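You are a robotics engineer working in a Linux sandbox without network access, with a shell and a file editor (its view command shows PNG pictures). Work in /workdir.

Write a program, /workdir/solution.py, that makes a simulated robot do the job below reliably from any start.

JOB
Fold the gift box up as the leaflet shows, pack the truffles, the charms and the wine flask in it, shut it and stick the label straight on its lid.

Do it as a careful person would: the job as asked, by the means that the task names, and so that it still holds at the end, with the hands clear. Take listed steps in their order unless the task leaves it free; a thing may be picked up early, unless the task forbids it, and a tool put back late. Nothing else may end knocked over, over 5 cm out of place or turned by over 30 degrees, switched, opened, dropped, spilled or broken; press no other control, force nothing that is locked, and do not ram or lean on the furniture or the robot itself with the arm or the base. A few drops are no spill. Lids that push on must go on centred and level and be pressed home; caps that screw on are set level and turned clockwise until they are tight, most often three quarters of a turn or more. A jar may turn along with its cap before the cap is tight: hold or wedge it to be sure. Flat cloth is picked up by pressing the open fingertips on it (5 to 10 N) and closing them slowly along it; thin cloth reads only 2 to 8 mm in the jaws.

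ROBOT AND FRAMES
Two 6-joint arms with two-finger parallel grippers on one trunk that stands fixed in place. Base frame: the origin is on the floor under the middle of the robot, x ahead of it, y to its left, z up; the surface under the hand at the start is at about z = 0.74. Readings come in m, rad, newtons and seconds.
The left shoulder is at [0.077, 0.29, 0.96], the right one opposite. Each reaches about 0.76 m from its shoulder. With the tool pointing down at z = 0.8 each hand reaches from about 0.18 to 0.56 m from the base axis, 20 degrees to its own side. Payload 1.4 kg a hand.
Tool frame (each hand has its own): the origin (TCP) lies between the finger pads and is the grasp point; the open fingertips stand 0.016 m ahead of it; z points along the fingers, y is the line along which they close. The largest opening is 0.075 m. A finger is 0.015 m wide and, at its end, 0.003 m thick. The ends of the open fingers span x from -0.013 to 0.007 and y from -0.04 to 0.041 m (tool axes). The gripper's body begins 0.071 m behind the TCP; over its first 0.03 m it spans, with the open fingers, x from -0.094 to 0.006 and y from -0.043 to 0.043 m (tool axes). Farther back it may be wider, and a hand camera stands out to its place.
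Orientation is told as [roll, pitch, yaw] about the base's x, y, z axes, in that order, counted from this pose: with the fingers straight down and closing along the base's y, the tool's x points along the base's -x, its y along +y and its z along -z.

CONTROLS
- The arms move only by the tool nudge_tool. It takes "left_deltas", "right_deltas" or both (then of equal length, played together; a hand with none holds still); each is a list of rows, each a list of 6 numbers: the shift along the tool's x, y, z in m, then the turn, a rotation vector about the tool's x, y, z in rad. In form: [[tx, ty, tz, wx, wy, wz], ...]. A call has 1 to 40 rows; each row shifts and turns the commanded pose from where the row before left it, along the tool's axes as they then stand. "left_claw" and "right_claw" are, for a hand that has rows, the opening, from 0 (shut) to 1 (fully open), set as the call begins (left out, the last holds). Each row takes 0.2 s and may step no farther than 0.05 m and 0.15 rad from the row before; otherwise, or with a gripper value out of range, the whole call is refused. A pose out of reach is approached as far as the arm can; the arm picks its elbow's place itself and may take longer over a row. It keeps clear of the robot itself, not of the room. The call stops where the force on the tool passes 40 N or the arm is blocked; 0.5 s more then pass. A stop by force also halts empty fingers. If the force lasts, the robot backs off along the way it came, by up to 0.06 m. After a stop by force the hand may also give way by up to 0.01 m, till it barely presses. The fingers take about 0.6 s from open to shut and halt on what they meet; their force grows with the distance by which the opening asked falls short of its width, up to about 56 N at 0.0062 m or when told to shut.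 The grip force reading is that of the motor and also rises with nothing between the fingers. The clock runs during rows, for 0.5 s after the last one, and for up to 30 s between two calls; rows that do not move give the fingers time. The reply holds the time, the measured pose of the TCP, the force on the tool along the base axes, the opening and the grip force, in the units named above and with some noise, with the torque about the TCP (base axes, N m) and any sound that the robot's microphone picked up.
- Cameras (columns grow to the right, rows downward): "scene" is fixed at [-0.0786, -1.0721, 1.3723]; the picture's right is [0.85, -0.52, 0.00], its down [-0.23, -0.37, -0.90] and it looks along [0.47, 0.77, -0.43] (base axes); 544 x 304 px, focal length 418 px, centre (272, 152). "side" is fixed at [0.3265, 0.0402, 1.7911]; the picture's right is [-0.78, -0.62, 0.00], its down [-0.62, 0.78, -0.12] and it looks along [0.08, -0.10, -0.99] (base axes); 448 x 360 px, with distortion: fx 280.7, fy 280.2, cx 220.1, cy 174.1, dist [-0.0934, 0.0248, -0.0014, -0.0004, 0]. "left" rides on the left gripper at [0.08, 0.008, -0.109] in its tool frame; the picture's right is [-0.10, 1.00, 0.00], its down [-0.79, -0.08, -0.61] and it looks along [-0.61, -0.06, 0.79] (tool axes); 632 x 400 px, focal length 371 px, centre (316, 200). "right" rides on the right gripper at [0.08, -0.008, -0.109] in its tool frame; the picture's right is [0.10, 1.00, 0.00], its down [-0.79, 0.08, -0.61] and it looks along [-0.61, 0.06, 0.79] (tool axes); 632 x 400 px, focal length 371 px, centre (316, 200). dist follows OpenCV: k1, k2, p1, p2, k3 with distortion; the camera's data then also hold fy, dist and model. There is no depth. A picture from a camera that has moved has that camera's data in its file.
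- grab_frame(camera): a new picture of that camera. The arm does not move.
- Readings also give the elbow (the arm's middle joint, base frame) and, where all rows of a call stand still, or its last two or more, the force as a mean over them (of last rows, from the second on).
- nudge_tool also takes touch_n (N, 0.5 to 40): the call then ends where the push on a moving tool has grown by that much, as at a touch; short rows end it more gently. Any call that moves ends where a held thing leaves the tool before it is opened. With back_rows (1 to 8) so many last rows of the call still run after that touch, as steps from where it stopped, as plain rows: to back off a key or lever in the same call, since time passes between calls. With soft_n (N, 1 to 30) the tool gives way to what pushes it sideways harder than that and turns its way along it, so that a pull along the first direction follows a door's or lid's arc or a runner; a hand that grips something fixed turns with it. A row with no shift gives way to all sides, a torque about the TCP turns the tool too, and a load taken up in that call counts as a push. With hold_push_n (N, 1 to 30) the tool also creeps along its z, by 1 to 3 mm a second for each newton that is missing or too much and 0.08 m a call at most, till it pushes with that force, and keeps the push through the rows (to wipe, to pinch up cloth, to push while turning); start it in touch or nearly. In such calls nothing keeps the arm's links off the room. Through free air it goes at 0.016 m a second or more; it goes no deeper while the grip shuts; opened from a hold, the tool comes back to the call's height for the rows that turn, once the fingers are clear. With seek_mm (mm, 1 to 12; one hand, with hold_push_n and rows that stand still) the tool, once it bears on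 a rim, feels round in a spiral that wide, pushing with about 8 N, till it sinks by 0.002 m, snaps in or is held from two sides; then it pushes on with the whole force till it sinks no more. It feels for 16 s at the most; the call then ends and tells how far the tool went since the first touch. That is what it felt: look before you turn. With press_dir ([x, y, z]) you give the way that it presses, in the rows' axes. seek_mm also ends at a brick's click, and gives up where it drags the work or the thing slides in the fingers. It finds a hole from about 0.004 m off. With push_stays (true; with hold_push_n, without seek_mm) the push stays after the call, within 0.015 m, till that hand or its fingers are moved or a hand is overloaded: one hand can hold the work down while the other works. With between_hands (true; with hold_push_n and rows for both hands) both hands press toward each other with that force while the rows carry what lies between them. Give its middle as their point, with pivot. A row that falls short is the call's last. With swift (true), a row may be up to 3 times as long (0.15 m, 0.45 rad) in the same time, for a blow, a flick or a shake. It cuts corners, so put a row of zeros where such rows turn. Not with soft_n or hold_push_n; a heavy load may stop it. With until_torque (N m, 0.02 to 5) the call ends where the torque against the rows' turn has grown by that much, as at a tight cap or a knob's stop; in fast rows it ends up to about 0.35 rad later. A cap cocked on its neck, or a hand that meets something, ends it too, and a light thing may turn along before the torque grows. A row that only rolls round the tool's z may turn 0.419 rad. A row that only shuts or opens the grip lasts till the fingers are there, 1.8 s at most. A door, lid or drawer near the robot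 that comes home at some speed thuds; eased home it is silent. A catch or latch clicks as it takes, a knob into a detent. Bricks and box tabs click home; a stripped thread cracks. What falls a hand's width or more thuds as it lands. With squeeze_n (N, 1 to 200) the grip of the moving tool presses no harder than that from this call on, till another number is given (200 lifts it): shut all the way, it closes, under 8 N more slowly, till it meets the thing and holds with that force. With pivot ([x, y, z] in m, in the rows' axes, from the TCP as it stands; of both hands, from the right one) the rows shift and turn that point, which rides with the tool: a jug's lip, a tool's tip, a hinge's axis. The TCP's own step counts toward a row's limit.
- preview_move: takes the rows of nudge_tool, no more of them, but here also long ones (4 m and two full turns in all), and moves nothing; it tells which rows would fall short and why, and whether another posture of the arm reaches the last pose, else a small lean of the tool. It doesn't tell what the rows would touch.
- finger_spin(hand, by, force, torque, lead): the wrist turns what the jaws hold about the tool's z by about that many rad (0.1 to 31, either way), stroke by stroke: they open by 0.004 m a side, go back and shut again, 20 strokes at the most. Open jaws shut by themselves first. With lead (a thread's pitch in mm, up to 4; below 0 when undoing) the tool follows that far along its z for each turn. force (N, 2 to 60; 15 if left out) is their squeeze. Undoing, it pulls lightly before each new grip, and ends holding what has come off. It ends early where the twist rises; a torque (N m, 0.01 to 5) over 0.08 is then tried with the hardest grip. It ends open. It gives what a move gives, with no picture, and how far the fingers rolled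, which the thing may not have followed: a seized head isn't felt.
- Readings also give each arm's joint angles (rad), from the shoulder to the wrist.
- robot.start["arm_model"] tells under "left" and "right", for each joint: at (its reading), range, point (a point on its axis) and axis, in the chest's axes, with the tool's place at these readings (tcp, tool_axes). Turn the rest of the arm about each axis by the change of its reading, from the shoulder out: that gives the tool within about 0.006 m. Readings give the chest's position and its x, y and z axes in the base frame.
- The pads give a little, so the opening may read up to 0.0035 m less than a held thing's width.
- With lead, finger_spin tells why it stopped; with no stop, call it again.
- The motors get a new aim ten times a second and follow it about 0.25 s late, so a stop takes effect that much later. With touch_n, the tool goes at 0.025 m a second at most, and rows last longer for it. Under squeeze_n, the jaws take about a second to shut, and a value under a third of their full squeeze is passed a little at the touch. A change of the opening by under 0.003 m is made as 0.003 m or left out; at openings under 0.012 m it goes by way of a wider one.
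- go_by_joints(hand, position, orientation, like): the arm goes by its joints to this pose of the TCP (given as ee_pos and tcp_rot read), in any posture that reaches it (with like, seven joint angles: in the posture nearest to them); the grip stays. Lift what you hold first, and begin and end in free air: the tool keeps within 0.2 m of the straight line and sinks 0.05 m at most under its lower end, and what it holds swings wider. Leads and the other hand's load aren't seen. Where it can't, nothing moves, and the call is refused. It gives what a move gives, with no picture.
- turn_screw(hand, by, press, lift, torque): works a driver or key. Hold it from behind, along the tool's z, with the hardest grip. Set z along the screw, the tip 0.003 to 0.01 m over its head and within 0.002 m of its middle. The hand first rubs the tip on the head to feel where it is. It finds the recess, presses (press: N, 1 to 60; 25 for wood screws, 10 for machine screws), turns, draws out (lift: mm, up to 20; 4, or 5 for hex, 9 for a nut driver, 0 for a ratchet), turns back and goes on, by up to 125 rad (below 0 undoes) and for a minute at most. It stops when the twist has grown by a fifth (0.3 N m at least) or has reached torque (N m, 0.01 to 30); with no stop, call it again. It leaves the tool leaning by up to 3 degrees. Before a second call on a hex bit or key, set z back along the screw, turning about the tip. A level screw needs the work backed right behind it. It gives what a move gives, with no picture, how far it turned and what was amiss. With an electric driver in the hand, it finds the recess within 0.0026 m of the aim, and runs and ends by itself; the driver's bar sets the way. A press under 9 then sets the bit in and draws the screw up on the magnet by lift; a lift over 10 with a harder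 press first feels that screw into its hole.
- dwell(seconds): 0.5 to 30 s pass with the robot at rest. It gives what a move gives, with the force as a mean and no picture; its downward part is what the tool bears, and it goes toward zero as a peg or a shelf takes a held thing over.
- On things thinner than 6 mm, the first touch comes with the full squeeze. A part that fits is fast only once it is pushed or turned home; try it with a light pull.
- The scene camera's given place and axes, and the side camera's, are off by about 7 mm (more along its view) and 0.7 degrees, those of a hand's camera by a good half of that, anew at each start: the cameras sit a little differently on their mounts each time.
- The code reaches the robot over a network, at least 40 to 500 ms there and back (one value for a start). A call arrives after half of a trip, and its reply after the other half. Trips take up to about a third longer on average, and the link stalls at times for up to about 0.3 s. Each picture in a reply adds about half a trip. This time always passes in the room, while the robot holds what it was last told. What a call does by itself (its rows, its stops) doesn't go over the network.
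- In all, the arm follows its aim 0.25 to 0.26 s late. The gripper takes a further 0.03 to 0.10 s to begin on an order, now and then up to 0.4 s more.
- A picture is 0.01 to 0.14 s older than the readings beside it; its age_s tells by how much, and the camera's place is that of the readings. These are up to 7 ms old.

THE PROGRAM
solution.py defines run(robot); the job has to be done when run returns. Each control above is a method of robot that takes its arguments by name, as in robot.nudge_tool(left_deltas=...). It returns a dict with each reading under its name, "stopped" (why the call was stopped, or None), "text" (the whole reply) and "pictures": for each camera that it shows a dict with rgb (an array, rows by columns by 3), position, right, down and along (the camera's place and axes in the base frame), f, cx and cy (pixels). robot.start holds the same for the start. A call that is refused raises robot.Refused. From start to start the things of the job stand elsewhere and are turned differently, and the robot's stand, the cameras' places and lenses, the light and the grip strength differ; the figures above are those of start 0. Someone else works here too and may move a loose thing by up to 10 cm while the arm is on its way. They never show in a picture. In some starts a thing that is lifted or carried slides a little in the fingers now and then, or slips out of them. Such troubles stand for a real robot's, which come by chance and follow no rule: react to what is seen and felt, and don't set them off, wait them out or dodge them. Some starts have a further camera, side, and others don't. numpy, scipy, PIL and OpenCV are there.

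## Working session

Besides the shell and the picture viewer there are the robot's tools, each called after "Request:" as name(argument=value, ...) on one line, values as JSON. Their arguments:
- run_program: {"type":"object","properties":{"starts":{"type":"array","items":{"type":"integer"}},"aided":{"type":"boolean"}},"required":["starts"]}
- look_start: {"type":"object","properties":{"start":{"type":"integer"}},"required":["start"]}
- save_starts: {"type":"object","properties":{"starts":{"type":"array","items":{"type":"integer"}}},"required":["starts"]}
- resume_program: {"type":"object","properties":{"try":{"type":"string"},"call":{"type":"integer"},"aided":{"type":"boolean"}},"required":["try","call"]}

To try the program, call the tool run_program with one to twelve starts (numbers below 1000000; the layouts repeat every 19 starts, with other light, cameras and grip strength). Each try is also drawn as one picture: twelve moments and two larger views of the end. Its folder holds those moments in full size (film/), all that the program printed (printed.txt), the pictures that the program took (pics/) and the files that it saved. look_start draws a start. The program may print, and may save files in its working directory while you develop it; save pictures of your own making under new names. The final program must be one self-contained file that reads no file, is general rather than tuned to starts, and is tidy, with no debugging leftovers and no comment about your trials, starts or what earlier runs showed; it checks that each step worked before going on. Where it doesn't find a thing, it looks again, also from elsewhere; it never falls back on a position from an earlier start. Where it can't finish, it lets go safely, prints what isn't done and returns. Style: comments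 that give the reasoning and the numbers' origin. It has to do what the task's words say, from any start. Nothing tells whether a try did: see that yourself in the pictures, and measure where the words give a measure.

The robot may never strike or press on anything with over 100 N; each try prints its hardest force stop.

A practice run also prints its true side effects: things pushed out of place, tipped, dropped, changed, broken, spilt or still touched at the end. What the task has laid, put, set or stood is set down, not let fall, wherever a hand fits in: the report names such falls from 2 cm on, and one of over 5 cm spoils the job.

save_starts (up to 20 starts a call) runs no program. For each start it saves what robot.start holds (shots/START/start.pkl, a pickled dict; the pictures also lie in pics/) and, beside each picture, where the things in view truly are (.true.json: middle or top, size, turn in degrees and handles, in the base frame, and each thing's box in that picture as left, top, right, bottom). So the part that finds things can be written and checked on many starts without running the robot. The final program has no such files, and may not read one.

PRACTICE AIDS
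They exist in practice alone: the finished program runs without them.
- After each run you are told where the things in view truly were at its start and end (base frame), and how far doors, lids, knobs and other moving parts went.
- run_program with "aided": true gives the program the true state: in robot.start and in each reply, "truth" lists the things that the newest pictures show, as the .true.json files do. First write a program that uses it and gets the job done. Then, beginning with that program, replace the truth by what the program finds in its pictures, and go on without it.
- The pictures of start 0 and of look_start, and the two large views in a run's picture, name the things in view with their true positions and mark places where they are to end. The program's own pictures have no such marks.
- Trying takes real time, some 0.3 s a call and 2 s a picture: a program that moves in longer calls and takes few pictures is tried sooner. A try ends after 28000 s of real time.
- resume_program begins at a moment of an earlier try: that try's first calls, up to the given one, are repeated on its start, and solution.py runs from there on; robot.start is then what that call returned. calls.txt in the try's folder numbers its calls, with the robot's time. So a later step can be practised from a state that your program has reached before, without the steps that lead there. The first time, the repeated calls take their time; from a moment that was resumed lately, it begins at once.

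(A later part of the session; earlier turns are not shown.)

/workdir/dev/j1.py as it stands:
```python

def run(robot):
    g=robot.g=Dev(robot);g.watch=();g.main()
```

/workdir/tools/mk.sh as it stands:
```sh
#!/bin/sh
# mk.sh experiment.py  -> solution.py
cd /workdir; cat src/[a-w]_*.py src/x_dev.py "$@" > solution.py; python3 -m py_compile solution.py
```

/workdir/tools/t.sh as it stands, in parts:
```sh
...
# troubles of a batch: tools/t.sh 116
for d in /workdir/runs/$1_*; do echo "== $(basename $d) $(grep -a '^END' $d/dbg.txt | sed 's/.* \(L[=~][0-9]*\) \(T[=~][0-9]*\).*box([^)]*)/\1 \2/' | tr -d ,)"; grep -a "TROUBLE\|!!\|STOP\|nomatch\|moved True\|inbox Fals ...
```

Request:
run_program(starts=[290,272,270,283,267,273], aided=true)

```text
start 290: the program ran to its end; ended at 1292 s after 485 calls; force stops 0; side effects: none; picture: runs/163_start290/film.png
truly, at the start (base frame, m): gift box middle [0.393, -0.076, 0.741], turned -113.0 degrees; truffles middle [0.376, 0.262, 0.753], turned 86.0 degrees; gift box inside top [0.397, -0.078, 0.743], turned -113.0 degrees; charms middle [0.461, 0.255, 0.753], turned 86.0 degrees; wine flask middle [0.292, 0.268, 0.755], turned 176.0 degrees; label middle [0.369, -0.493, 0.815], turned -62.0 degrees; gift tray middle [0.376, 0.262, 0.746], turned 86.0 degrees; gift box left front ear middle [0.354, 0.065, 0.741], turned to -0.0 degrees (shut 90.0, open 0.0); gift box left inner wall middle [0.472, 0.114, 0.741], turned to 0.0 degrees (shut 90.0, open 0.0); gift box left wall top middle [0.458, 0.079, 0.741], turned to 0.0 degrees (shut 90.0, open 0.0); gift box left outer wall middle [0.443, 0.043, 0.741], turned to -0.0 degrees (shut 90.0, open 0.0); gift box right front ear middle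 [0.265, -0.148, 0.741], turned to -0.0 degrees (shut 90.0, open 0.0); gift box front wall middle [0.308, -0.041, 0.741], turned to 0.0 degrees (shut 90.0, open 0.0); gift box right outer wall middle [0.344, -0.195, 0.741], turned to -0.0 degrees (shut 90.0, open 0.0); gift box right wall top middle [0.329, -0.231, 0.741], turned to 0.0 degrees (shut 90.0, open 0.0); gift box right inner wall middle [0.314, -0.267, 0.741], turned to 0.0 degrees (shut 90.0, open 0.0)
truly, at the end (base frame, m): gift box middle [0.364, -0.001, 0.741], turned -71.0 degrees; truffles middle [0.364, 0.005, 0.751], turned 109.0 degrees; gift box inside top [0.368, 0.0, 0.743], turned -71.0 degrees; charms middle [0.362, 0.001, 0.768], turned 109.0 degrees; wine flask middle [0.36, 0.005, 0.786], turned -161.0 degrees; label middle [0.371, -0.019, 0.812], turned -72.0 degrees; gift tray middle [0.376, 0.264, 0.746], turned 86.0 degrees; label feeder middle [0.407, -0.473, 0.777], turned -62.0 degrees; gift box left wall top middle [0.335, 0.084, 0.813], turned to 89.9 degrees (shut 90.0, open 0.0); gift box right wall top middle [0.394, -0.086, 0.812], turned to 92.8 degrees (shut 90.0, open 0.0); gift box right front ear middle [0.364, -0.097, 0.776], turned to 89.5 degrees (shut 90.0, open 0.0); gift box left back ear middle [0.364, 0.094, 0.775], turned to 89.5 degrees (shut 90.0, open 0.0); gift box left outer wall middle [0.333, 0.087, 0.777], turned to 89.6 degrees (shut 90.0, open 0.0); gift box left inner wall middle [0.336, 0.08, 0.778], turned to 89.5 degrees (shut 90.0, open 0.0); gift box left lid wing middle [0.339, 0.076, 0.784], turned to 92.1 degrees (shut 90.0, open 0.0); gift box right outer wall middle [0.395, -0.09, 0.777], turned to 89.6 degrees (shut 90.0, open 0.0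)
truly, parts that move: gift box left front ear turns from 90 (shut) to 0 (open) degrees: -0 at the start, -22.3 to 146.9 on the way, 89.5 at the end; gift box left inner wall turns from 90 (shut) to 0 (open) degrees: 0 at the start, -0.1 to 112.3 on the way, 89.5 at the end; gift box left wall top turns from 90 (shut) to 0 (open) degrees: 0 at the start, -0.3 to 94.5 on the way, 89.9 at the end; gift box left outer wall turns from 90 (shut) to 0 (open) degrees: -0 at the start, -1.5 to 90.4 on the way, 89.6 at the end; gift box right front ear turns from 90 (shut) to 0 (open) degrees: -0 at the start, -22.3 to 140.8 on the way, 89.5 at the end; gift box front wall turns from 90 (shut) to 0 (open) degrees: 0 at the start, -41.7 to 146.4 on the way, 89.4 at the end; gift box right outer wall turns from 90 (shut) to 0 (open) degrees: -0 at the start, -4.1 to 90.4 on the way, 89.6 at the end; gift box right wall top turns from 90 (shut) to 0 (open) degrees: 0 at the start, 0 to 99.2 on the way, 92.8 at the end

start 272: the program ran to its end; ended at 1154 s after 491 calls; force stops 0; side effects: none; picture: runs/163_start272/film.png
truly, at the start (base frame, m): gift box middle [0.442, -0.018, 0.741], turned -120.0 degrees; truffles middle [0.465, 0.302, 0.753], turned -85.0 degrees; gift box inside top [0.446, -0.02, 0.743], turned -120.0 degrees; charms middle [0.381, 0.294, 0.753], turned -85.0 degrees; wine flask middle [0.55, 0.309, 0.755], turned 5.0 degrees; label middle [0.477, -0.393, 0.815], turned -118.0 degrees; gift box left front ear middle [0.421, 0.127, 0.741], turned to -0.0 degrees (shut 90.0, open 0.0); gift box right front ear middle [0.306, -0.072, 0.741], turned to -0.0 degrees (shut 90.0, open 0.0); gift box front wall middle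 [0.363, 0.028, 0.741], turned to 0.0 degrees (shut 90.0, open 0.0); gift tray middle [0.465, 0.302, 0.746], turned -85.0 degrees; gift box right outer wall middle [0.377, -0.129, 0.741], turned to -0.0 degrees (shut 90.0, open 0.0); gift box left outer wall middle [0.507, 0.094, 0.741], turned to -0.0 degrees (shut 90.0, open 0.0); gift box right wall top middle [0.358, -0.163, 0.741], turned to 0.0 degrees (shut 90.0, open 0.0); gift box left wall top middle [0.526, 0.128, 0.741], turned to 0.0 degrees (shut 90.0, open 0.0); gift box right inner wall middle [0.339, -0.196, 0.741], turned to 0.0 degrees (shut 90.0, open 0.0); gift box left inner wall middle [0.545, 0.161, 0.741], turned to 0.0 degrees (shut 90.0, open 0.0)
truly, at the end (base frame, m): gift box middle [0.341, 0.039, 0.741], turned -72.0 degrees; truffles middle [0.336, 0.047, 0.751], turned -72.0 degrees; gift box inside top [0.345, 0.04, 0.743], turned -72.0 degrees; charms middle [0.338, 0.04, 0.768], turned -72.0 degrees; wine flask middle [0.339, 0.042, 0.786], turned 16.0 degrees; label middle [0.345, 0.023, 0.812], turned -73.0 degrees; gift box left wall top middle [0.314, 0.125, 0.813], turned to 90.0 degrees (shut 90.0, open 0.0); gift tray middle [0.465, 0.302, 0.746], turned -85.0 degrees; gift box left back ear middle [0.343, 0.134, 0.775], turned to 89.5 degrees (shut 90.0, open 0.0); gift box left outer wall middle [0.313, 0.128, 0.777], turned to 89.6 degrees (shut 90.0, open 0.0); gift box left lid wing middle [0.318, 0.118, 0.784], turned to 89.8 degrees (shut 90.0, open 0.0); gift box left inner wall middle [0.315, 0.121, 0.778], turned to 89.5 degrees (shut 90.0, open 0.0); gift box left front ear middle [0.284, 0.115, 0.776], turned to 89.5 degrees (shut 90.0, open 0.0); label feeder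 middle [0.515, -0.413, 0.777], turned -118.0 degrees; gift box lid middle [0.342, 0.039, 0.81], turned to 91.5 degrees (shut 90.0, open 0.0); gift box right wall top middle [0.369, -0.047, 0.812], turned to 92.9 degrees (shut 90.0, open 0.0)
truly, parts that move: gift box left front ear turns from 90 (shut) to 0 (open) degrees: -0 at the start, -27.9 to 151.2 on the way, 89.5 at the end; gift box right front ear turns from 90 (shut) to 0 (open) degrees: -0 at the start, -27.9 to 142.6 on the way, 89.5 at the end; gift box front wall turns from 90 (shut) to 0 (open) degrees: 0 at the start, -44.4 to 147.2 on the way, 89.4 at the end; gift box right outer wall turns from 90 (shut) to 0 (open) degrees: -0 at the start, -4.2 to 90.4 on the way, 89.6 at the end; gift box left outer wall turns from 90 (shut) to 0 (open) degrees: -0 at the start, -0.8 to 90.4 on the way, 89.6 at the end; gift box right wall top turns from 90 (shut) to 0 (open) degrees: 0 at the start, -0.1 to 99.5 on the way, 92.9 at the end; gift box left wall top turns from 90 (shut) to 0 (open) degrees: 0 at the start, -0.1 to 95.4 on the way, 90 at the end; gift box right inner wall turns from 90 (shut) to 0 (open) degrees: 0 at the start, -0.1 to 107.3 on the way, 86.5 at the end

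start 270: the program ran to its end; ended at 1154 s after 506 calls; force stops 0; side effects: none; picture: runs/163_start270/film.png
truly, at the start (base frame, m): gift box middle [0.351, -0.128, 0.741], turned -65.0 degrees; truffles middle [0.426, 0.174, 0.753], turned -98.0 degrees; gift box inside top [0.355, -0.126, 0.743], turned -65.0 degrees; charms middle [0.342, 0.186, 0.753], turned -98.0 degrees; wine flask middle [0.51, 0.162, 0.755], turned -8.0 degrees; label middle [0.375, -0.527, 0.815], turned -105.0 degrees; gift box left inner wall middle [0.263, 0.059, 0.741], turned to 0.0 degrees (shut 90.0, open 0.0); gift box left wall top middle [0.28, 0.024, 0.741], turned to 0.0 degrees (shut 90.0, open 0.0); gift box left outer wall middle [0.296, -0.011, 0.741], turned to -0.0 degrees (shut 90.0, open 0.0); gift box right front ear middle [0.318, -0.271, 0.741], turned to -0.0 degrees (shut 90.0, open 0.0); gift box left back ear middle [0.384, 0.015, 0.741], turned to 0.0 degrees (shut 90.0, open 0.0); gift box left front ear middle [0.22, -0.062, 0.741], turned to -0.0 degrees (shut 90.0, open 0.0); gift box front wall middle [0.268, -0.167, 0.741], turned to 0.0 degrees (shut 90.0, open 0.0); gift box right outer wall middle [0.406, -0.245, 0.741], turned to -0.0 degrees (shut 90.0, open 0.0); gift box right wall top middle [0.422, -0.28, 0.741], turned to 0.0 degrees (shut 90.0, open 0.0); gift box right inner wall middle [0.439, -0.314, 0.741], turned to 0.0 degrees (shut 90.0, open 0.0)
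truly, at the end (base frame, m): gift box middle [0.337, -0.06, 0.741], turned -72.0 degrees; gift box inside top [0.341, -0.059, 0.743], turned -72.0 degrees; charms middle [0.337, -0.062, 0.768], turned -73.0 degrees; wine flask middle [0.336, -0.058, 0.786], turned 17.0 degrees; label middle [0.343, -0.084, 0.812], turned -73.0 degrees; gift box right wall top middle [0.364, -0.146, 0.812], turned to 92.9 degrees (shut 90.0, open 0.0); gift box right front ear middle [0.334, -0.156, 0.776], turned to 89.5 degrees (shut 90.0, open 0.0); gift box right outer wall middle [0.365, -0.15, 0.777], turned to 89.6 degrees (shut 90.0, open 0.0); gift box right inner wall middle [0.363, -0.143, 0.777], turned to 86.5 degrees (shut 90.0, open 0.0); gift box right lid wing middle [0.363, -0.137, 0.784], turned to 91.6 degrees (shut 90.0, open 0.0); gift tray middle [0.426, 0.178, 0.746], turned -97.0 degrees; label feeder middle [0.417, -0.538, 0.777], turned -105.0 degrees; gift box lid middle [0.337, -0.06, 0.81], turned to 91.4 degrees (shut 90.0, open 0.0); gift box front wall middle [0.283, -0.078, 0.777], turned to 89.4 degrees (shut 90.0, open 0.0); gift box tuck flap middle [0.285, -0.077, 0.776], turned to 88.2 degrees (shut 90.0, open 0.0); gift box left wall top middle [0.31, 0.026, 0.813], turned to 88.7 degrees (shut 90.0, open 0.0)
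truly, parts that move: gift box left inner wall turns from 90 (shut) to 0 (open) degrees: 0 at the start, 0 to 110.5 on the way, 90.8 at the end; gift box left wall top turns from 90 (shut) to 0 (open) degrees: 0 at the start, 0 to 94.3 on the way, 88.7 at the end; gift box left outer wall turns from 90 (shut) to 0 (open) degrees: -0 at the start, -0.8 to 90.4 on the way, 89.6 at the end; gift box right front ear turns from 90 (shut) to 0 (open) degrees: -0 at the start, -27 to 146.7 on the way, 89.5 at the end; gift box left back ear turns from 90 (shut) to 0 (open) degrees: 0 at the start, -0.1 to 132.4 on the way, 89.5 at the end; gift box left front ear turns from 90 (shut) to 0 (open) degrees: -0 at the start, -27 to 144.3 on the way, 89.5 at the end; gift box front wall turns from 90 (shut) to 0 (open) degrees: 0 at the start, -48.2 to 148.1 on the way, 89.4 at the end; gift box right outer wall turns from 90 (shut) to 0 (open) degrees: -0 at the start, -4.2 to 90.4 on the way, 89.6 at the end

start 283: the program ran to its end; ended at 846 s after 357 calls; force stops 0; side effects: none; picture: runs/163_start283/film.png
truly, at the start (base frame, m): gift box middle [0.463, -0.119, 0.741], turned -99.0 degrees; truffles middle [0.468, 0.218, 0.753], turned -67.0 degrees; gift box inside top [0.467, -0.12, 0.743], turned -99.0 degrees; charms middle [0.39, 0.184, 0.753], turned -67.0 degrees; wine flask middle [0.547, 0.251, 0.755], turned 23.0 degrees; label middle [0.402, -0.514, 0.815], turned -127.0 degrees; gift box left front ear middle [0.391, 0.009, 0.741], turned to -0.0 degrees (shut 90.0, open 0.0); gift box right front ear middle [0.355, -0.219, 0.741], turned to -0.0 degrees (shut 90.0, open 0.0); gift box front wall middle [0.372,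 -0.105, 0.741], turned to 0.0 degrees (shut 90.0, open 0.0); gift tray middle [0.468, 0.218, 0.746], turned -67.0 degrees; gift box left inner wall middle [0.495, 0.085, 0.741], turned to 0.0 degrees (shut 90.0, open 0.0); gift box left wall top middle [0.489, 0.047, 0.741], turned to 0.0 degrees (shut 90.0, open 0.0); gift box left outer wall middle [0.483, 0.008, 0.741], turned to -0.0 degrees (shut 90.0, open 0.0); gift box right outer wall middle [0.443, -0.247, 0.741], turned to -0.0 degrees (shut 90.0, open 0.0); gift box right wall top middle [0.437, -0.285, 0.741], turned to 0.0 degrees (shut 90.0, open 0.0); gift box right inner wall middle [0.431, -0.323, 0.741], turned to 0.0 degrees (shut 90.0, open 0.0)
truly, at the end (base frame, m): gift box middle [0.369, -0.201, 0.741], turned -80.0 degrees; truffles middle [0.265, 0.057, 0.748], turned -3.0 degrees; gift box inside top [0.373, -0.2, 0.743], turned -80.0 degrees; charms middle [0.382, 0.198, 0.753], turned -71.0 degrees; wine flask middle [0.542, 0.253, 0.755], turned 19.0 degrees; label middle [0.402, -0.514, 0.815], turned -127.0 degrees; gift box right wall top middle [0.385, -0.29, 0.812], turned to 93.4 degrees (shut 90.0, open 0.0); gift box right lid wing middle [0.446, -0.297, 0.867], turned to -1.4 degrees (shut 90.0, open 0.0); gift box right front ear middle [0.354, -0.295, 0.776], turned to 89.5 degrees (shut 90.0, open 0.0); gift box right outer wall middle [0.386, -0.293, 0.777], turned to 89.6 degrees (shut 90.0, open 0.0); gift box right inner wall middle [0.384, -0.286, 0.777], turned to 86.0 degrees (shut 90.0, open 0.0); gift box tuck flap middle [0.428, -0.19, 0.954], turned to -0.0 degrees (shut 90.0, open 0.0); gift box lid middle [0.426, -0.19, 0.867], turned to -0.8 degrees (shut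 90.0, open 0.0); gift box right back ear middle [0.416, -0.284, 0.776], turned to 89.5 degrees (shut 90.0, open 0.0); gift box front wall middle [0.313, -0.211, 0.777], turned to 90.1 degrees (shut 90.0, open 0.0); gift tray middle [0.462, 0.226, 0.746], turned -71.0 degrees
truly, parts that move: gift box left front ear turns from 90 (shut) to 0 (open) degrees: -0 at the start, -23.3 to 142.2 on the way, 89.5 at the end; gift box right front ear turns from 90 (shut) to 0 (open) degrees: -0 at the start, -23.3 to 149.8 on the way, 89.5 at the end; gift box front wall turns from 90 (shut) to 0 (open) degrees: 0 at the start, -47.6 to 146.8 on the way, 90.1 at the end; gift box left inner wall turns from 90 (shut) to 0 (open) degrees: 0 at the start, 0 to 111.2 on the way, 90.3 at the end; gift box left wall top turns from 90 (shut) to 0 (open) degrees: 0 at the start, -0.1 to 94.7 on the way, 89.1 at the end; gift box left outer wall turns from 90 (shut) to 0 (open) degrees: -0 at the start, -0.8 to 90.4 on the way, 89.6 at the end; gift box right outer wall turns from 90 (shut) to 0 (open) degrees: -0 at the start, -4.1 to 90.4 on the way, 89.6 at the end; gift box right wall top turns from 90 (shut) to 0 (open) degrees: 0 at the start, -0.1 to 99.5 on the way, 93.4 at the end
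STOP packing the goods packing the truffles: laying it back: it is out of reach

start 267: the program ran to its end; ended at 1289 s after 488 calls; force stops 0; side effects: none; picture: runs/163_start267/film.png
truly, at the start (base frame, m): gift box middle [0.324, -0.036, 0.741], turned -121.0 degrees; truffles middle [0.369, 0.286, 0.753], turned -81.0 degrees; gift box inside top [0.328, -0.038, 0.743], turned -121.0 degrees; charms middle [0.285, 0.274, 0.753], turned -81.0 degrees; wine flask middle [0.453, 0.299, 0.755], turned 9.0 degrees; label middle [0.338, -0.446, 0.815], turned -64.0 degrees; gift box front wall middle [0.246, 0.012, 0.741], turned to 0.0 degrees (shut 90.0, open 0.0); gift box right outer wall middle [0.258, -0.146, 0.741], turned to -0.0 degrees (shut 90.0, open 0.0); gift box right front ear middle [0.187, -0.087, 0.741], turned to -0.0 degrees (shut 90.0, open 0.0); gift box left front ear middle [0.306, 0.11, 0.741], turned to -0.0 degrees (shut 90.0, open 0.0); gift box right wall top middle [0.238, -0.179, 0.741], turned to 0.0 degrees (shut 90.0, open 0.0); gift box back wall middle [0.403, -0.083, 0.741], turned to -0.0 degrees (shut 90.0, open 0.0); gift box right back ear middle [0.343, -0.181, 0.741], turned to 0.0 degrees (shut 90.0, open 0.0); gift box right inner wall middle [0.218, -0.212, 0.741], turned to 0.0 degrees (shut 90.0, open 0.0); gift tray middle [0.369, 0.286, 0.746], turned -81.0 degrees; gift box left wall top middle [0.411, 0.108, 0.741], turned to 0.0 degrees (shut 90.0, open 0.0)
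truly, at the end (base frame, m): gift box middle [0.36, -0.002, 0.741], turned -69.0 degrees; truffles middle [0.36, 0.004, 0.751], turned -68.0 degrees; gift box inside top [0.364, 0.0, 0.743], turned -69.0 degrees; charms middle [0.359, -0.002, 0.768], turned -68.0 degrees; wine flask middle [0.357, -0.001, 0.786], turned 21.0 degrees; label middle [0.365, -0.021, 0.812], turned -69.0 degrees; gift tray middle [0.368, 0.288, 0.746], turned -82.0 degrees; label feeder middle [0.377, -0.427, 0.777], turned -64.0 degrees; gift box left wall top middle [0.328, 0.083, 0.812], turned to 91.0 degrees (shut 90.0, open 0.0); gift box right wall top middle [0.393, -0.086, 0.812], turned to 92.9 degrees (shut 90.0, open 0.0); gift box right front ear middle [0.363, -0.097, 0.776], turned to 89.5 degrees (shut 90.0, open 0.0); gift box left back ear middle [0.357, 0.093, 0.775], turned to 89.5 degrees (shut 90.0, open 0.0); gift box left outer wall middle [0.327, 0.086, 0.777], turned to 89.6 degrees (shut 90.0, open 0.0); gift box left inner wall middle [0.329, 0.079, 0.777], turned to 88.4 degrees (shut 90.0, open 0.0); gift box left lid wing middle [0.333, 0.075, 0.784], turned to 91.2 degrees (shut 90.0, open 0.0); gift box right outer wall middle [0.394, -0.089, 0.777], turned to 89.6 degrees (shut 90.0, open 0.0)
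truly, parts that move: gift box front wall turns from 90 (shut) to 0 (open) degrees: 0 at the start, -41.7 to 149.2 on the way, 89.4 at the end; gift box right outer wall turns from 90 (shut) to 0 (open) degrees: -0 at the start, -3.9 to 90.4 on the way, 89.6 at the end; gift box right front ear turns from 90 (shut) to 0 (open) degrees: -0 at the start, -36.3 to 146.1 on the way, 89.5 at the end; gift box left front ear turns from 90 (shut) to 0 (open) degrees: -0 at the start, -36.3 to 148.2 on the way, 89.5 at the end; gift box right wall top turns from 90 (shut) to 0 (open) degrees: 0 at the start, 0 to 99.5 on the way, 92.9 at the end; gift box back wall turns from 90 (shut) to 0 (open) degrees: -0 at the start, -0 to 138.6 on the way, 90.9 at the end; gift box right back ear turns from 90 (shut) to 0 (open) degrees: 0 at the start, -0.3 to 143.9 on the way, 89.5 at the end; gift box right inner wall turns from 90 (shut) to 0 (open) degrees: 0 at the start, -0.1 to 108.4 on the way, 86.6 at the end

start 273: the program ran to its end; ended at 1181 s after 476 calls; force stops 1, the hardest at 54 N; side effects: none; picture: runs/163_start273/film.png
truly, at the start (base frame, m): gift box middle [0.383, 0.024, 0.741], turned -70.0 degrees; truffles middle [0.388, 0.352, 0.753], turned 74.0 degrees; gift box inside top [0.387, 0.026, 0.743], turned -70.0 degrees; charms middle [0.47, 0.328, 0.753], turned 74.0 degrees; wine flask middle [0.307, 0.376, 0.755], turned 164.0 degrees; label middle [0.395, -0.358, 0.815], turned -105.0 degrees; label feeder middle [0.437, -0.369, 0.777], turned -105.0 degrees; gift box left inner wall middle [0.313, 0.218, 0.741], turned to 0.0 degrees (shut 90.0, open 0.0); gift box left wall top middle [0.326, 0.182, 0.741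], turned to 0.0 degrees (shut 90.0, open 0.0); gift box left outer wall middle [0.339, 0.146, 0.741], turned to -0.0 degrees (shut 90.0, open 0.0); gift tray middle [0.388, 0.352, 0.746], turned 74.0 degrees; gift box left back ear middle [0.429, 0.164, 0.741], turned to 0.0 degrees (shut 90.0, open 0.0); gift box left front ear middle [0.259, 0.101, 0.741], turned to -0.0 degrees (shut 90.0, open 0.0); gift box left lid wing middle [0.517, 0.189, 0.741], turned to 0.0 degrees (shut 90.0, open 0.0); gift box right inner wall middle [0.454, -0.169, 0.741], turned to 0.0 degrees (shut 90.0, open 0.0); gift box right front ear middle [0.338, -0.115, 0.741], turned to -0.0 degrees (shut 90.0, open 0.0)
truly, at the end (base frame, m): gift box middle [0.337, 0.005, 0.741], turned -80.0 degrees; truffles middle [0.333, 0.014, 0.751], turned 100.0 degrees; gift box inside top [0.341, 0.006, 0.743], turned -80.0 degrees; charms middle [0.337, 0.004, 0.768], turned 99.0 degrees; wine flask middle [0.338, 0.01, 0.786], turned 9.0 degrees; label middle [0.338, -0.014, 0.812], turned -81.0 degrees; label feeder middle [0.436, -0.369, 0.777], turned -105.0 degrees; gift tray middle [0.388, 0.352, 0.746], turned 74.0 degrees; gift box left wall top middle [0.322, 0.094, 0.813], turned to 90.0 degrees (shut 90.0, open 0.0); gift box left outer wall middle [0.321, 0.097, 0.777], turned to 89.6 degrees (shut 90.0, open 0.0); gift box right wall top middle [0.352, -0.084, 0.812], turned to 92.9 degrees (shut 90.0, open 0.0); gift box left back ear middle [0.352, 0.099, 0.775], turned to 89.5 degrees (shut 90.0, open 0.0); gift box left inner wall middle [0.322, 0.09, 0.778], turned to 89.4 degrees (shut 90.0, open 0.0); gift box left lid wing middle [0.325, 0.085, 0.784], turned to 91.9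 degrees (shut 90.0, open 0.0); gift box left front ear middle [0.29, 0.088, 0.776], turned to 89.5 degrees (shut 90.0, open 0.0); gift box right front ear middle [0.321, -0.089, 0.776], turned to 89.5 degrees (shut 90.0, open 0.0)
truly, parts that move: gift box left inner wall turns from 90 (shut) to 0 (open) degrees: 0 at the start, -0.1 to 111.9 on the way, 89.4 at the end; gift box left wall top turns from 90 (shut) to 0 (open) degrees: 0 at the start, 0 to 94.3 on the way, 90 at the end; gift box left outer wall turns from 90 (shut) to 0 (open) degrees: -0 at the start, -0.9 to 90.4 on the way, 89.6 at the end; gift box left back ear turns from 90 (shut) to 0 (open) degrees: 0 at the start, 0 to 129 on the way, 89.5 at the end; gift box left front ear turns from 90 (shut) to 0 (open) degrees: -0 at the start, -22.2 to 144.8 on the way, 89.5 at the end; gift box left lid wing turns from 90 (shut) to 0 (open) degrees: 0 at the start, -1.4 to 159.6 on the way, 91.9 at the end; gift box right inner wall turns from 90 (shut) to 0 (open) degrees: 0 at the start, 0 to 106.6 on the way, 86.5 at the end; gift box right front ear turns from 90 (shut) to 0 (open) degrees: -0 at the start, -22.2 to 143.4 on the way, 89.5 at the end
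```

```bash
cd /workdir; for s in 290 272 270 283 267 273; do echo "== $s"; sed -n '/^PLAN/,/SAVED s6/p' runs/163_start$s/dbg.txt | grep -v "look L\|strad\|inbox True" | sed 's/|.*box(/| (/' | cut -c1-125; grep "FF\|END" runs/163_start$s/dbg.txt | sed 's/END.*box(/END (/' | cut -c1-150 | tail -3; done
```

```text
== 290
PLAN charms (-25, 128, 130) 0
623 c234 carry L   | (357 -30 y27 t0)
    settle off 2.6
    settle off 2.5
    settle off 3.5
    settle off 2.6
    settle off 2.8
    item v60 ffles e(-2.3 1.8 y-0.9) [376.0 264.0 176.0] [461.0 257.0 176.0] [291.0 271.0 -94.0]
    settle off 3.2
678 c242 pack_item truffles  | (358 -31 y27 t0)
    settle off 3.0
    settle off 2.9
    settle off 3.2
    item v67 harms e(-1.5 1.8 y-0.9) [ 357.0  -23.0 -153.0] [461.0 257.0 176.0] [291.0 271.0 -94.0]
DROPPED
722 c277 put_back  | (358 -31 y27 t0)
722 c262 pack_item charms  TROUBLE it isn't in the jaws | (358 -31 y27 t0)
794 c301 carry L   | (368 -146 y11 t0)
    settle off 4.6
    settle off 3.3
    item v81 harms e(-2.7 -0.1 y-0.5) [ 369.0 -141.0 -169.0] [ 275.0   81.0 -153.0] [291.0 271.0 -94.0]
854 c319 put_back  | (368 -148 y11 t0)
    settle off 2.6
874 c331 carry L   | (357 -41 y27 t0)
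    settle off 3.9
885 c294 retrieve  | (356 -39 y27 t0)
    settle off 6.0
    settle off 3.2
    item v88 harms e(-1.0 1.9 y-0.7) [ 355.0  -32.0 -153.0] [459.0 259.0 176.0] [291.0 271.0 -94.0]
925 c281 pack_item charms  | (356 -39 y27 t0)
    item v95 flask e(1.9 8.2 y-0.9) [ 355.0  -32.0 -153.0] [ 354.0  -37.0 -153.0] [291.0 271.0 -94.0]
968 c356 pack_item wine flask  | (356 -39 y27 t0)
SAVED s6 call 376 t=968
END (330 60 y1 t0) c[134, 195, 13, -5, 0] l[29, -554, 75, 27, 0] t[50, 203, 13, -5, 0] w[-35, 212, 15, -5, 0]
END (364 -1 y19 t0) c[-1, 3, 28, 0, 0] l[1, -19, 72, -1, 2] t[2, 6, 11, 0, 0] w[-2, 7, 46, 0, 0]
== 272
PLAN charms (-25, 165, 130) 60
574 c241 carry L   | (363 1 y26 t0)
    settle off 4.3
    item v60 ffles e(-3.3 0.5 y0.5) [465.0 302.0   5.0] [381.0 294.0   5.0] [550.0 309.0  95.0]
623 c249 pack_item truffles  | (364 -1 y26 t0)
    settle off 2.9
    settle off 2.7
    item v67 harms e(-3.3 1.7 y0.8) [357.0   7.0  26.0] [381.0 294.0   5.0] [550.0 309.0  95.0]
   !! heard: thud
DROPPED
660 c284 put_back  | (364 -1 y26 t0)
660 c269 pack_item charms  TROUBLE it isn't in the jaws | (364 -1 y26 t0)
    settle off 4.1
    settle off 3.2
690 c300 carry L   | (362 -116 y10 t0)
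    settle off 2.6
    item v75 harms e(-2.8 0.6 y0.8) [ 358.0 -108.0   10.0] [264.0 136.0  86.0] [550.0 309.0  95.0]
729 c314 put_back  | (362 -117 y10 t0)
    settle off 3.7
747 c326 carry L   | (359 -2 y25 t0)
    settle off 4.0
757 c293 retrieve  | (359 -2 y25 t0)
    item v82 harms e(-3.9 1.6 y0.8) [352.0   6.0  25.0] [383.0 294.0   5.0] [550.0 309.0  95.0]
792 c288 pack_item charms  | (359 -2 y25 t0)
    settle off 2.9
    item v89 flask e(0.0 -6.1 y0.8) [353.0   6.0  25.0] [355.0  -1.0  25.0] [550.0 309.0  95.0]
830 c351 pack_item wine flask  | (359 -2 y25 t0)
SAVED s6 call 371 t=830
END (339 54 y3 t0) c[55, 237, 13, 2, 0] l[114, -454, 75, -31, 0] t[139, 241, 13, 2, 0] w[224, 244, 15, 2, 0]
END (341 39 y18 t0) c[-3, 2, 28, 0, 0] l[-1, -16, 72, -1, 2] t[-2, 9, 11, 0, 0] w[-1, 3, 46, -2, 0]
== 270
PLAN wine flask (5, 205, 130) 35
593 c258 carry L   | (356 -118 y27 t0)
    settle off 2.6
    settle off 3.2
    item v64 ffles e(-5.4 2.2 y-0.3) [427.0 178.0  -7.0] [342.0 189.0  -7.0] [511.0 167.0  83.0]
639 c266 pack_item truffles  | (357 -118 y27 t0)
    settle off 3.0
    settle off 3.5
    settle off 2.6
    item v71 harms e(-4.1 2.4 y-0.2) [ 354.0 -114.0   27.0] [342.0 189.0  -7.0] [511.0 167.0  83.0]
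    settle off 3.1
674 c286 pack_item charms  | (357 -118 y27 t0)
    settle off 3.2
    settle off 2.9
    item v78 flask e(-2.7 -6.2 y0.7) [ 354.0 -114.0   27.0] [ 356.0 -120.0   27.0] [511.0 167.0  83.0]
   !! heard: thud
DROPPED
712 c321 put_back  | (357 -118 y27 t0)
712 c306 pack_item wine flask  TROUBLE it isn't in the jaws | (357 -118 y27 t0)
    settle off 3.9
    settle off 2.9
    settle off 2.5
    settle off 4.5
759 c341 carry L   | (370 -222 y11 t0)
    item v90 flask e(4.6 -3.4 y0.9) [ 354.0 -114.0   27.0] [ 370.0 -225.0   11.0] [259.0  72.0 151.0]
813 c359 put_back  | (371 -224 y11 t0)
    settle off 2.5
831 c371 carry L   | (359 -128 y27 t0)
840 c334 retrieve  | (359 -127 y27 t0)
    settle off 3.0
    item v97 flask e(-3.8 -4.9 y1.1) [ 354.0 -114.0   27.0] [ 358.0 -128.0   26.0] [514.0 165.0  84.0]
   !! left hand : row 8 (row 8: the arm can't take that pose from this posture; short by 0.003 m and 0.0 rad)
875 c325 pack_item wine flask  | (360 -127 y27 t0)
SAVED s6 call 397 t=875
END (331 2 y2 t1) c[18, 187, 13, -9, 0] l[26, -530, 75, -17, 0] t[102, 173, 13, -9, 0] w[186, 159, 15, -9, 0]
END (337 -60 y18 t0) c[-1, -2, 28, -1, 0] l[-2, -25, 72, -1, 2] t[3, 3, 11, 0, 0] w[0, 2, 46, -1, 0]
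== 283
PLAN truffles (-25, 165, 130) 60
587 c237 carry L   | (359 -77 y26 t0)
    settle off 2.7
    settle off 3.3
    settle off 4.1
    settle off 2.5
    settle off 3.3
    item v60 ffles e(-5.5 -0.5 y-0.4) [462.0 226.0  19.0] [382.0 198.0  19.0] [542.0 253.0 109.0]
   !! heard: thud
DROPPED
637 c260 put_back  | (360 -78 y26 t0)
637 c245 pack_item truffles  TROUBLE it isn't in the jaws | (360 -78 y26 t0)
    settle off 4.2
    settle off 7.6
668 c276 carry L   | (364 -197 y11 t0)
    settle off 6.9
685 c269 retrieve  TROUBLE laying it back: it is out of reach | (365 -198 y11 t0)
685 c264 pack_item truffles  TROUBLE laying it back: it is out of reach | (365 -198 y11 t0)
    settle off 5.3
712 c295 carry L   | (359 -85 y26 t0)
    settle off 4.4
    settle off 3.6
748 c312 carry L   | (366 -198 y10 t0)
    settle off 4.9
765 c305 retrieve  TROUBLE laying it back: it is out of reach | (365 -200 y10 t0)
765 c285 pack_item truffles  TROUBLE laying it back: it is out of reach | (365 -200 y10 t0)
    settle off 4.4
    settle off 2.9
792 c331 carry L   | (362 -82 y26 t1)
    settle off 5.1
828 c348 carry L   | (369 -198 y11 t0)
    settle off 3.9
    settle off 4.0
845 c341 retrieve  TROUBLE laying it back: it is out of reach | (369 -201 y10 t0)
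845 c321 pack_item truffles  TROUBLE laying it back: it is out of reach | (369 -201 y10 t0)
STOP packing the goods packing the truffles: laying it back: it is out of reach
END (328 9 y2 t0) c[61, 187, 13, 17, 0] l[56, -525, 75, -39, 0] t[141, 212, 13, 17, 0] w[222, 236, 15, 17, 0]
== 267
PLAN truffles (-25, 128, 130) 0
660 c247 carry L   | (361 -3 y27 t0)
    item v62 ffles e(-8.0 2.6 y-0.3) [369.0 288.0   8.0] [284.0 276.0   8.0] [453.0 299.0  98.0]
DROPPED
713 c270 put_back  | (362 -4 y28 t0)
713 c255 pack_item truffles  TROUBLE it isn't in the jaws | (362 -4 y28 t0)
757 c288 carry L   | (370 -120 y11 t0)
    item v72 ffles e(-7.1 -1.4 y-0.6) [277.0 115.0  29.0] [284.0 276.0   8.0] [453.0 299.0  98.0]
809 c304 put_back  | (370 -121 y11 t0)
829 c316 carry L   | (361 -8 y27 t0)
840 c281 retrieve  | (361 -8 y27 t0)
    item v79 ffles e(-7.1 2.5 y0.0) [368.0 288.0   8.0] [284.0 276.0   8.0] [453.0 299.0  98.0]
881 c274 pack_item truffles  | (362 -8 y28 t0)
    settle off 3.1
    item v86 harms e(-6.1 2.0 y-0.1) [360.0  -1.0  29.0] [284.0 276.0   8.0] [453.0 299.0  98.0]
924 c341 pack_item charms  | (364 -8 y29 t0)
    settle off 4.0
    settle off 2.6
    item v93 flask e(-4.5 -3.6 y2.2) [362.0  -1.0  30.0] [362.0  -8.0  30.0] [453.0 299.0  98.0]
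968 c361 pack_item wine flask  | (364 -8 y29 t0)
SAVED s6 call 381 t=968
END (340 61 y2 t0) c[-48, 217, 13, 6, 0] l[-20, -507, 75, 24, 0] t[37, 226, 13, 6, 0] w[121, 234, 15, 6, 0]
END (360 -2 y21 t0) c[-1, 0, 28, 1, 0] l[-2, -20, 72, 0, 2] t[2, 6, 11, 1, 0] w[-2, 2, 46, 0, 0]
== 273
PLAN truffles (-25, 128, 130) 0
553 c225 carry L   | (361 4 y26 t0)
    settle off 3.2
    settle off 3.8
    settle off 4.9
    item v58 ffles e(-3.1 3.9 y-0.9) [388.0 352.0 164.0] [470.0 328.0 164.0] [ 307.0  376.0 -106.0]
DROPPED
608 c248 put_back  | (361 3 y26 t0)
608 c233 pack_item truffles  TROUBLE it isn't in the jaws | (361 3 y26 t0)
    settle off 2.7
    settle off 3.0
   !! stopped in row 9 (left hand): the force on the tool passed its limit at 54 N (the readings are from after the stop); th
670 c273 carry L   | (368 -113 y12 t0)
    settle off 3.9
    settle off 4.0
    settle off 2.9
    item v72 ffles e(-1.3 -2.5 y-0.3) [283.0 121.0  28.0] [470.0 328.0 164.0] [ 307.0  376.0 -106.0]
728 c291 put_back  | (369 -115 y12 t0)
    settle off 2.9
746 c303 carry L   | (356 1 y27 t0)
    settle off 5.6
757 c261 retrieve  | (357 1 y27 t0)
    settle off 4.7
    settle off 3.1
    item v79 ffles e(-3.2 4.6 y-0.9) [386.0 353.0 -16.0] [470.0 328.0 164.0] [ 307.0  376.0 -106.0]
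    settle off 3.1
801 c252 pack_item truffles  | (357 2 y27 t0)
    settle off 3.7
    settle off 4.5
    settle off 3.7
    item v86 harms e(-2.0 3.2 y-0.9) [ 350.0   10.0 -153.0] [470.0 328.0 164.0] [ 307.0  376.0 -106.0]
    settle off 5.7
841 c328 pack_item charms  | (358 2 y27 t0)
    settle off 2.9
    settle off 3.6
    settle off 3.5
    settle off 4.7
    item v93 flask e(-1.3 14.8 y-0.9) [ 351.0   10.0 -153.0] [ 357.0    2.0 -153.0] [ 307.0  376.0 -106.0]
887 c348 pack_item wine flask  | (358 2 y27 t0)
SAVED s6 call 368 t=887
END (336 68 y2 t0) c[143, 255, 13, -18, 0] l[44, -428, 75, -17, 0] t[62, 282, 13, -18, 0] w[-18, 309, 15, -18, 0]
END (337 5 y10 t0) c[0, -1, 28, -1, 0] l[-2, -19, 72, -1, 2] t[-2, 10, 11, 0, 0] w[2, 5, 46, -1, 0]
```

```bash
cd /workdir && tools/mk.sh dev/j1.py && cat tools/t.sh
```

```text
#!/bin/sh
# troubles of a batch: tools/t.sh 116
for d in /workdir/runs/$1_*; do echo "== $(basename $d) $(grep -a '^END' $d/dbg.txt | sed 's/.* \(L[=~][0-9]*\) \(T[=~][0-9]*\).*box([^)]*)/\1 \2/' | tr -d ,)"; grep -a "TROUBLE\|!!\|STOP\|nomatch\|moved True\|inbox False\|FF" $d/dbg.txt | grep -av "!! heard: click, click$\|!! heard: click$" | sed 's/(the readings are.*//; s/the force on the tool passed its limit at//; s/|.*box(/| box(/; s/; the commanded.*//' | cut -c1-${2:-150}; done
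```

Request:
run_program(starts=[301,302,303,304,305,306,307,308,309,310,311,312], aided=true)

```text
start 301: the program ran to its end; ended at 1095 s after 426 calls; force stops 0; side effects: none; picture: runs/164_start301/film.png
truly, at the start (base frame, m): gift box middle [0.325, 0.032, 0.741], turned -86.0 degrees; truffles middle [0.368, 0.409, 0.753], turned -76.0 degrees; gift box inside top [0.329, 0.032, 0.743], turned -86.0 degrees; charms middle [0.285, 0.388, 0.753], turned -76.0 degrees; wine flask middle [0.45, 0.429, 0.755], turned 14.0 degrees; label middle [0.327, -0.348, 0.815], turned -75.0 degrees; gift box right front ear middle [0.242, -0.089, 0.741], turned to -0.0 degrees (shut 90.0, open 0.0); gift box front wall middle [0.233, 0.026, 0.741], turned to 0.0 degrees (shut 90.0, open 0.0); gift box right outer wall middle [0.333, -0.097, 0.741], turned to -0.0 degrees (shut 90.0, open 0.0); gift box right wall top middle [0.336, -0.136, 0.741], turned to 0.0 degrees (shut 90.0, open 0.0); gift box right inner wall middle [0.338, -0.174, 0.741], turned to 0.0 degrees (shut 90.0, open 0.0); gift box right back ear middle [0.423, -0.077, 0.741], turned to 0.0 degrees (shut 90.0, open 0.0); gift box back wall middle [0.417, 0.038, 0.741], turned to -0.0 degrees (shut 90.0, open 0.0); gift box left inner wall middle [0.311, 0.238, 0.741], turned to 0.0 degrees (shut 90.0, open 0.0); gift box left front ear middle [0.227, 0.141, 0.741], turned to -0.0 degrees (shut 90.0, open 0.0); gift box left wall top middle [0.314, 0.199, 0.741], turned to 0.0 degrees (shut 90.0, open 0.0)
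truly, at the end (base frame, m): gift box middle [0.373, 0.008, 0.741], turned -72.0 degrees; truffles middle [0.37, 0.013, 0.751], turned -73.0 degrees; gift box inside top [0.377, 0.009, 0.743], turned -72.0 degrees; charms middle [0.37, 0.006, 0.768], turned -73.0 degrees; wine flask middle [0.368, 0.008, 0.786], turned 17.0 degrees; label middle [0.378, -0.009, 0.812], turned -73.0 degrees; label feeder middle [0.368, -0.337, 0.777], turned -75.0 degrees; gift tray middle [0.368, 0.409, 0.746], turned -76.0 degrees; gift box left wall top middle [0.345, 0.094, 0.812], turned to 91.7 degrees (shut 90.0, open 0.0); gift box left outer wall middle [0.344, 0.097, 0.777], turned to 89.6 degrees (shut 90.0, open 0.0); gift box left back ear middle [0.374, 0.103, 0.775], turned to 89.5 degrees (shut 90.0, open 0.0); gift box left inner wall middle [0.346, 0.09, 0.777], turned to 87.7 degrees (shut 90.0, open 0.0); gift box left lid wing middle [0.35, 0.085, 0.784], turned to 93.1 degrees (shut 90.0, open 0.0); gift box left front ear middle [0.315, 0.084, 0.776], turned to 89.5 degrees (shut 90.0, open 0.0); gift box right wall top middle [0.4, -0.078, 0.812], turned to 92.9 degrees (shut 90.0, open 0.0); gift box right front ear middle [0.37, -0.087, 0.776], turned to 89.5 degrees (shut 90.0, open 0.0)
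truly, parts that move: gift box right front ear turns from 90 (shut) to 0 (open) degrees: -0 at the start, -21.3 to 142.6 on the way, 89.5 at the end; gift box front wall turns from 90 (shut) to 0 (open) degrees: 0 at the start, -40.3 to 146 on the way, 89.4 at the end; gift box right outer wall turns from 90 (shut) to 0 (open) degrees: -0 at the start, -3.8 to 90.4 on the way, 89.6 at the end; gift box right wall top turns from 90 (shut) to 0 (open) degrees: 0 at the start, 0 to 99.4 on the way, 92.9 at the end; gift box right inner wall turns from 90 (shut) to 0 (open) degrees: 0 at the start, -0.1 to 107.7 on the way, 86.5 at the end; gift box right back ear turns from 90 (shut) to 0 (open) degrees: 0 at the start, -0.1 to 143.3 on the way, 89.5 at the end; gift box back wall turns from 90 (shut) to 0 (open) degrees: -0 at the start, -0.1 to 138.3 on the way, 91 at the end; gift box left inner wall turns from 90 (shut) to 0 (open) degrees: 0 at the start, 0 to 110.1 on the way, 87.7 at the end

start 302: the program ran to its end; ended at 1027 s after 429 calls; force stops 0; side effects: none; picture: runs/164_start302/film.png
truly, at the start (base frame, m): gift box middle [0.463, -0.119, 0.741], turned -99.0 degrees; truffles middle [0.468, 0.218, 0.753], turned -67.0 degrees; gift box inside top [0.467, -0.12, 0.743], turned -99.0 degrees; charms middle [0.39, 0.184, 0.753], turned -67.0 degrees; wine flask middle [0.547, 0.251, 0.755], turned 23.0 degrees; label middle [0.402, -0.514, 0.815], turned -127.0 degrees; gift box front wall middle [0.372, -0.105, 0.741], turned to 0.0 degrees (shut 90.0, open 0.0); gift box right front ear middle [0.355, -0.219, 0.741], turned to -0.0 degrees (shut 90.0, open 0.0); gift box left front ear middle [0.391, 0.009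, 0.741], turned to -0.0 degrees (shut 90.0, open 0.0); gift box right outer wall middle [0.443, -0.247, 0.741], turned to -0.0 degrees (shut 90.0, open 0.0); gift box right wall top middle [0.437, -0.285, 0.741], turned to 0.0 degrees (shut 90.0, open 0.0); gift tray middle [0.468, 0.218, 0.746], turned -67.0 degrees; gift box left inner wall middle [0.495, 0.085, 0.741], turned to 0.0 degrees (shut 90.0, open 0.0); gift box left outer wall middle [0.483, 0.008, 0.741], turned to -0.0 degrees (shut 90.0, open 0.0); gift box left wall top middle [0.489, 0.047, 0.741], turned to 0.0 degrees (shut 90.0, open 0.0); gift box right inner wall middle [0.431, -0.323, 0.741], turned to 0.0 degrees (shut 90.0, open 0.0)
truly, at the end (base frame, m): gift box middle [0.341, -0.021, 0.741], turned -77.0 degrees; truffles middle [0.339, -0.016, 0.751], turned -76.0 degrees; gift box inside top [0.345, -0.021, 0.743], turned -77.0 degrees; charms middle [0.338, -0.024, 0.768], turned -77.0 degrees; wine flask middle [0.338, -0.022, 0.786], turned 13.0 degrees; label middle [0.344, -0.04, 0.812], turned -77.0 degrees; gift box right wall top middle [0.362, -0.109, 0.812], turned to 93.1 degrees (shut 90.0, open 0.0); gift box right front ear middle [0.331, -0.116, 0.776], turned to 89.5 degrees (shut 90.0, open 0.0); gift tray middle [0.461, 0.227, 0.746], turned -71.0 degrees; gift box right outer wall middle [0.363, -0.112, 0.777], turned to 89.6 degrees (shut 90.0, open 0.0); gift box right inner wall middle [0.361, -0.106, 0.777], turned to 86.4 degrees (shut 90.0, open 0.0); gift box right lid wing middle [0.362, -0.099, 0.784], turned to 94.1 degrees (shut 90.0, open 0.0); gift box right back ear middle [0.392, -0.102, 0.775], turned to 89.5 degrees (shut 90.0, open 0.0); gift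 box left wall top middle [0.321, 0.066, 0.812], turned to 91.2 degrees (shut 90.0, open 0.0); door lever middle [0.089, 0.472, 1.021], turned to -0.0 degrees (shut 0.0, open 40.0); gift box left outer wall middle [0.32, 0.07, 0.777], turned to 89.6 degrees (shut 90.0, open 0.0)
truly, parts that move: gift box front wall turns from 90 (shut) to 0 (open) degrees: 0 at the start, -41.5 to 147.4 on the way, 89.4 at the end; gift box right front ear turns from 90 (shut) to 0 (open) degrees: -0 at the start, -24.9 to 144.5 on the way, 89.5 at the end; gift box left front ear turns from 90 (shut) to 0 (open) degrees: -0 at the start, -24.9 to 149 on the way, 89.5 at the end; gift box right outer wall turns from 90 (shut) to 0 (open) degrees: -0 at the start, -3.7 to 90.4 on the way, 89.6 at the end; gift box right wall top turns from 90 (shut) to 0 (open) degrees: 0 at the start, 0 to 99.5 on the way, 93.1 at the end; gift box left inner wall turns from 90 (shut) to 0 (open) degrees: 0 at the start, -0.1 to 110.4 on the way, 88.2 at the end; gift box left outer wall turns from 90 (shut) to 0 (open) degrees: -0 at the start, -0.8 to 90.4 on the way, 89.6 at the end; gift box left wall top turns from 90 (shut) to 0 (open) degrees: 0 at the start, -0.1 to 94.3 on the way, 91.2 at the end

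start 303: the program ran to its end; ended at 930 s after 424 calls; force stops 0; side effects: none; picture: runs/164_start303/film.png
truly, at the start (base frame, m): gift box middle [0.342, -0.058, 0.741], turned -115.0 degrees; truffles middle [0.371, 0.358, 0.753], turned -83.0 degrees; gift box inside top [0.346, -0.06, 0.743], turned -115.0 degrees; charms middle [0.287, 0.347, 0.753], turned -83.0 degrees; wine flask middle [0.455, 0.369, 0.755], turned 7.0 degrees; label middle [0.316, -0.41, 0.815], turned -82.0 degrees; gift box front wall middle [0.259, -0.019, 0.741], turned to 0.0 degrees (shut 90.0, open 0.0); gift box right front ear middle [0.211, -0.123, 0.741], turned to -0.0 degrees (shut 90.0, open 0.0); gift box left front ear middle [0.31, 0.085, 0.741], turned to -0.0 degrees (shut 90.0, open 0.0); gift box right outer wall middle [0.287, -0.175, 0.741], turned to -0.0 degrees (shut 90.0, open 0.0); gift tray middle [0.371, 0.358, 0.746], turned -83.0 degrees; gift box left inner wall middle [0.43, 0.128, 0.741], turned to 0.0 degrees (shut 90.0, open 0.0); gift box left wall top middle [0.414, 0.093, 0.741], turned to 0.0 degrees (shut 90.0, open 0.0); gift box left outer wall middle [0.397, 0.058, 0.741], turned to -0.0 degrees (shut 90.0, open 0.0); gift box back wall middle [0.425, -0.098, 0.741], turned to -0.0 degrees (shut 90.0, open 0.0); gift box right wall top middle [0.27, -0.21, 0.741], turned to 0.0 degrees (shut 90.0, open 0.0)
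truly, at the end (base frame, m): gift box middle [0.368, -0.012, 0.741], turned -71.0 degrees; truffles middle [0.367, -0.004, 0.751], turned -71.0 degrees; gift box inside top [0.371, -0.01, 0.743], turned -71.0 degrees; charms middle [0.369, -0.012, 0.768], turned -71.0 degrees; wine flask middle [0.369, -0.01, 0.786], turned 18.0 degrees; label middle [0.374, -0.029, 0.812], turned -72.0 degrees; label feeder middle [0.359, -0.404, 0.777], turned -82.0 degrees; gift tray middle [0.371, 0.358, 0.746], turned -83.0 degrees; gift box right wall top middle [0.396, -0.097, 0.812], turned to 93.0 degrees (shut 90.0, open 0.0); gift box right front ear middle [0.366, -0.107, 0.776], turned to 89.5 degrees (shut 90.0, open 0.0); gift box left wall top middle [0.339, 0.074, 0.812], turned to 92.3 degrees (shut 90.0, open 0.0); gift box right outer wall middle [0.397, -0.1, 0.777], turned to 89.6 degrees (shut 90.0, open 0.0); gift box right inner wall middle [0.395, -0.094, 0.777], turned to 86.4 degrees (shut 90.0, open 0.0); gift box right lid wing middle [0.395, -0.087, 0.784], turned to 94.0 degrees (shut 90.0, open 0.0); gift box left back ear middle [0.368, 0.083, 0.775], turned to 89.5 degrees (shut 90.0, open 0.0); gift box left outer wall middle [0.338, 0.077, 0.777], turned to 89.6 degrees (shut 90.0, open 0.0)
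truly, parts that move: gift box front wall turns from 90 (shut) to 0 (open) degrees: 0 at the start, -42.5 to 149.7 on the way, 89.4 at the end; gift box right front ear turns from 90 (shut) to 0 (open) degrees: -0 at the start, -38.4 to 146 on the way, 89.5 at the end; gift box left front ear turns from 90 (shut) to 0 (open) degrees: -0 at the start, -37.7 to 149.5 on the way, 89.5 at the end; gift box right outer wall turns from 90 (shut) to 0 (open) degrees: -0 at the start, -4.1 to 90.4 on the way, 89.6 at the end; gift box left inner wall turns from 90 (shut) to 0 (open) degrees: 0 at the start, 0 to 112.2 on the way, 87.1 at the end; gift box left wall top turns from 90 (shut) to 0 (open) degrees: 0 at the start, 0 to 98.2 on the way, 92.3 at the end; gift box left outer wall turns from 90 (shut) to 0 (open) degrees: -0 at the start, -0.8 to 90.4 on the way, 89.6 at the end; gift box back wall turns from 90 (shut) to 0 (open) degrees: -0 at the start, -0.1 to 138.9 on the way, 91 at the end

start 304: the program ran to its end; ended at 989 s after 418 calls; force stops 1, the hardest at 41 N; side effects: none; picture: runs/164_start304/film.png
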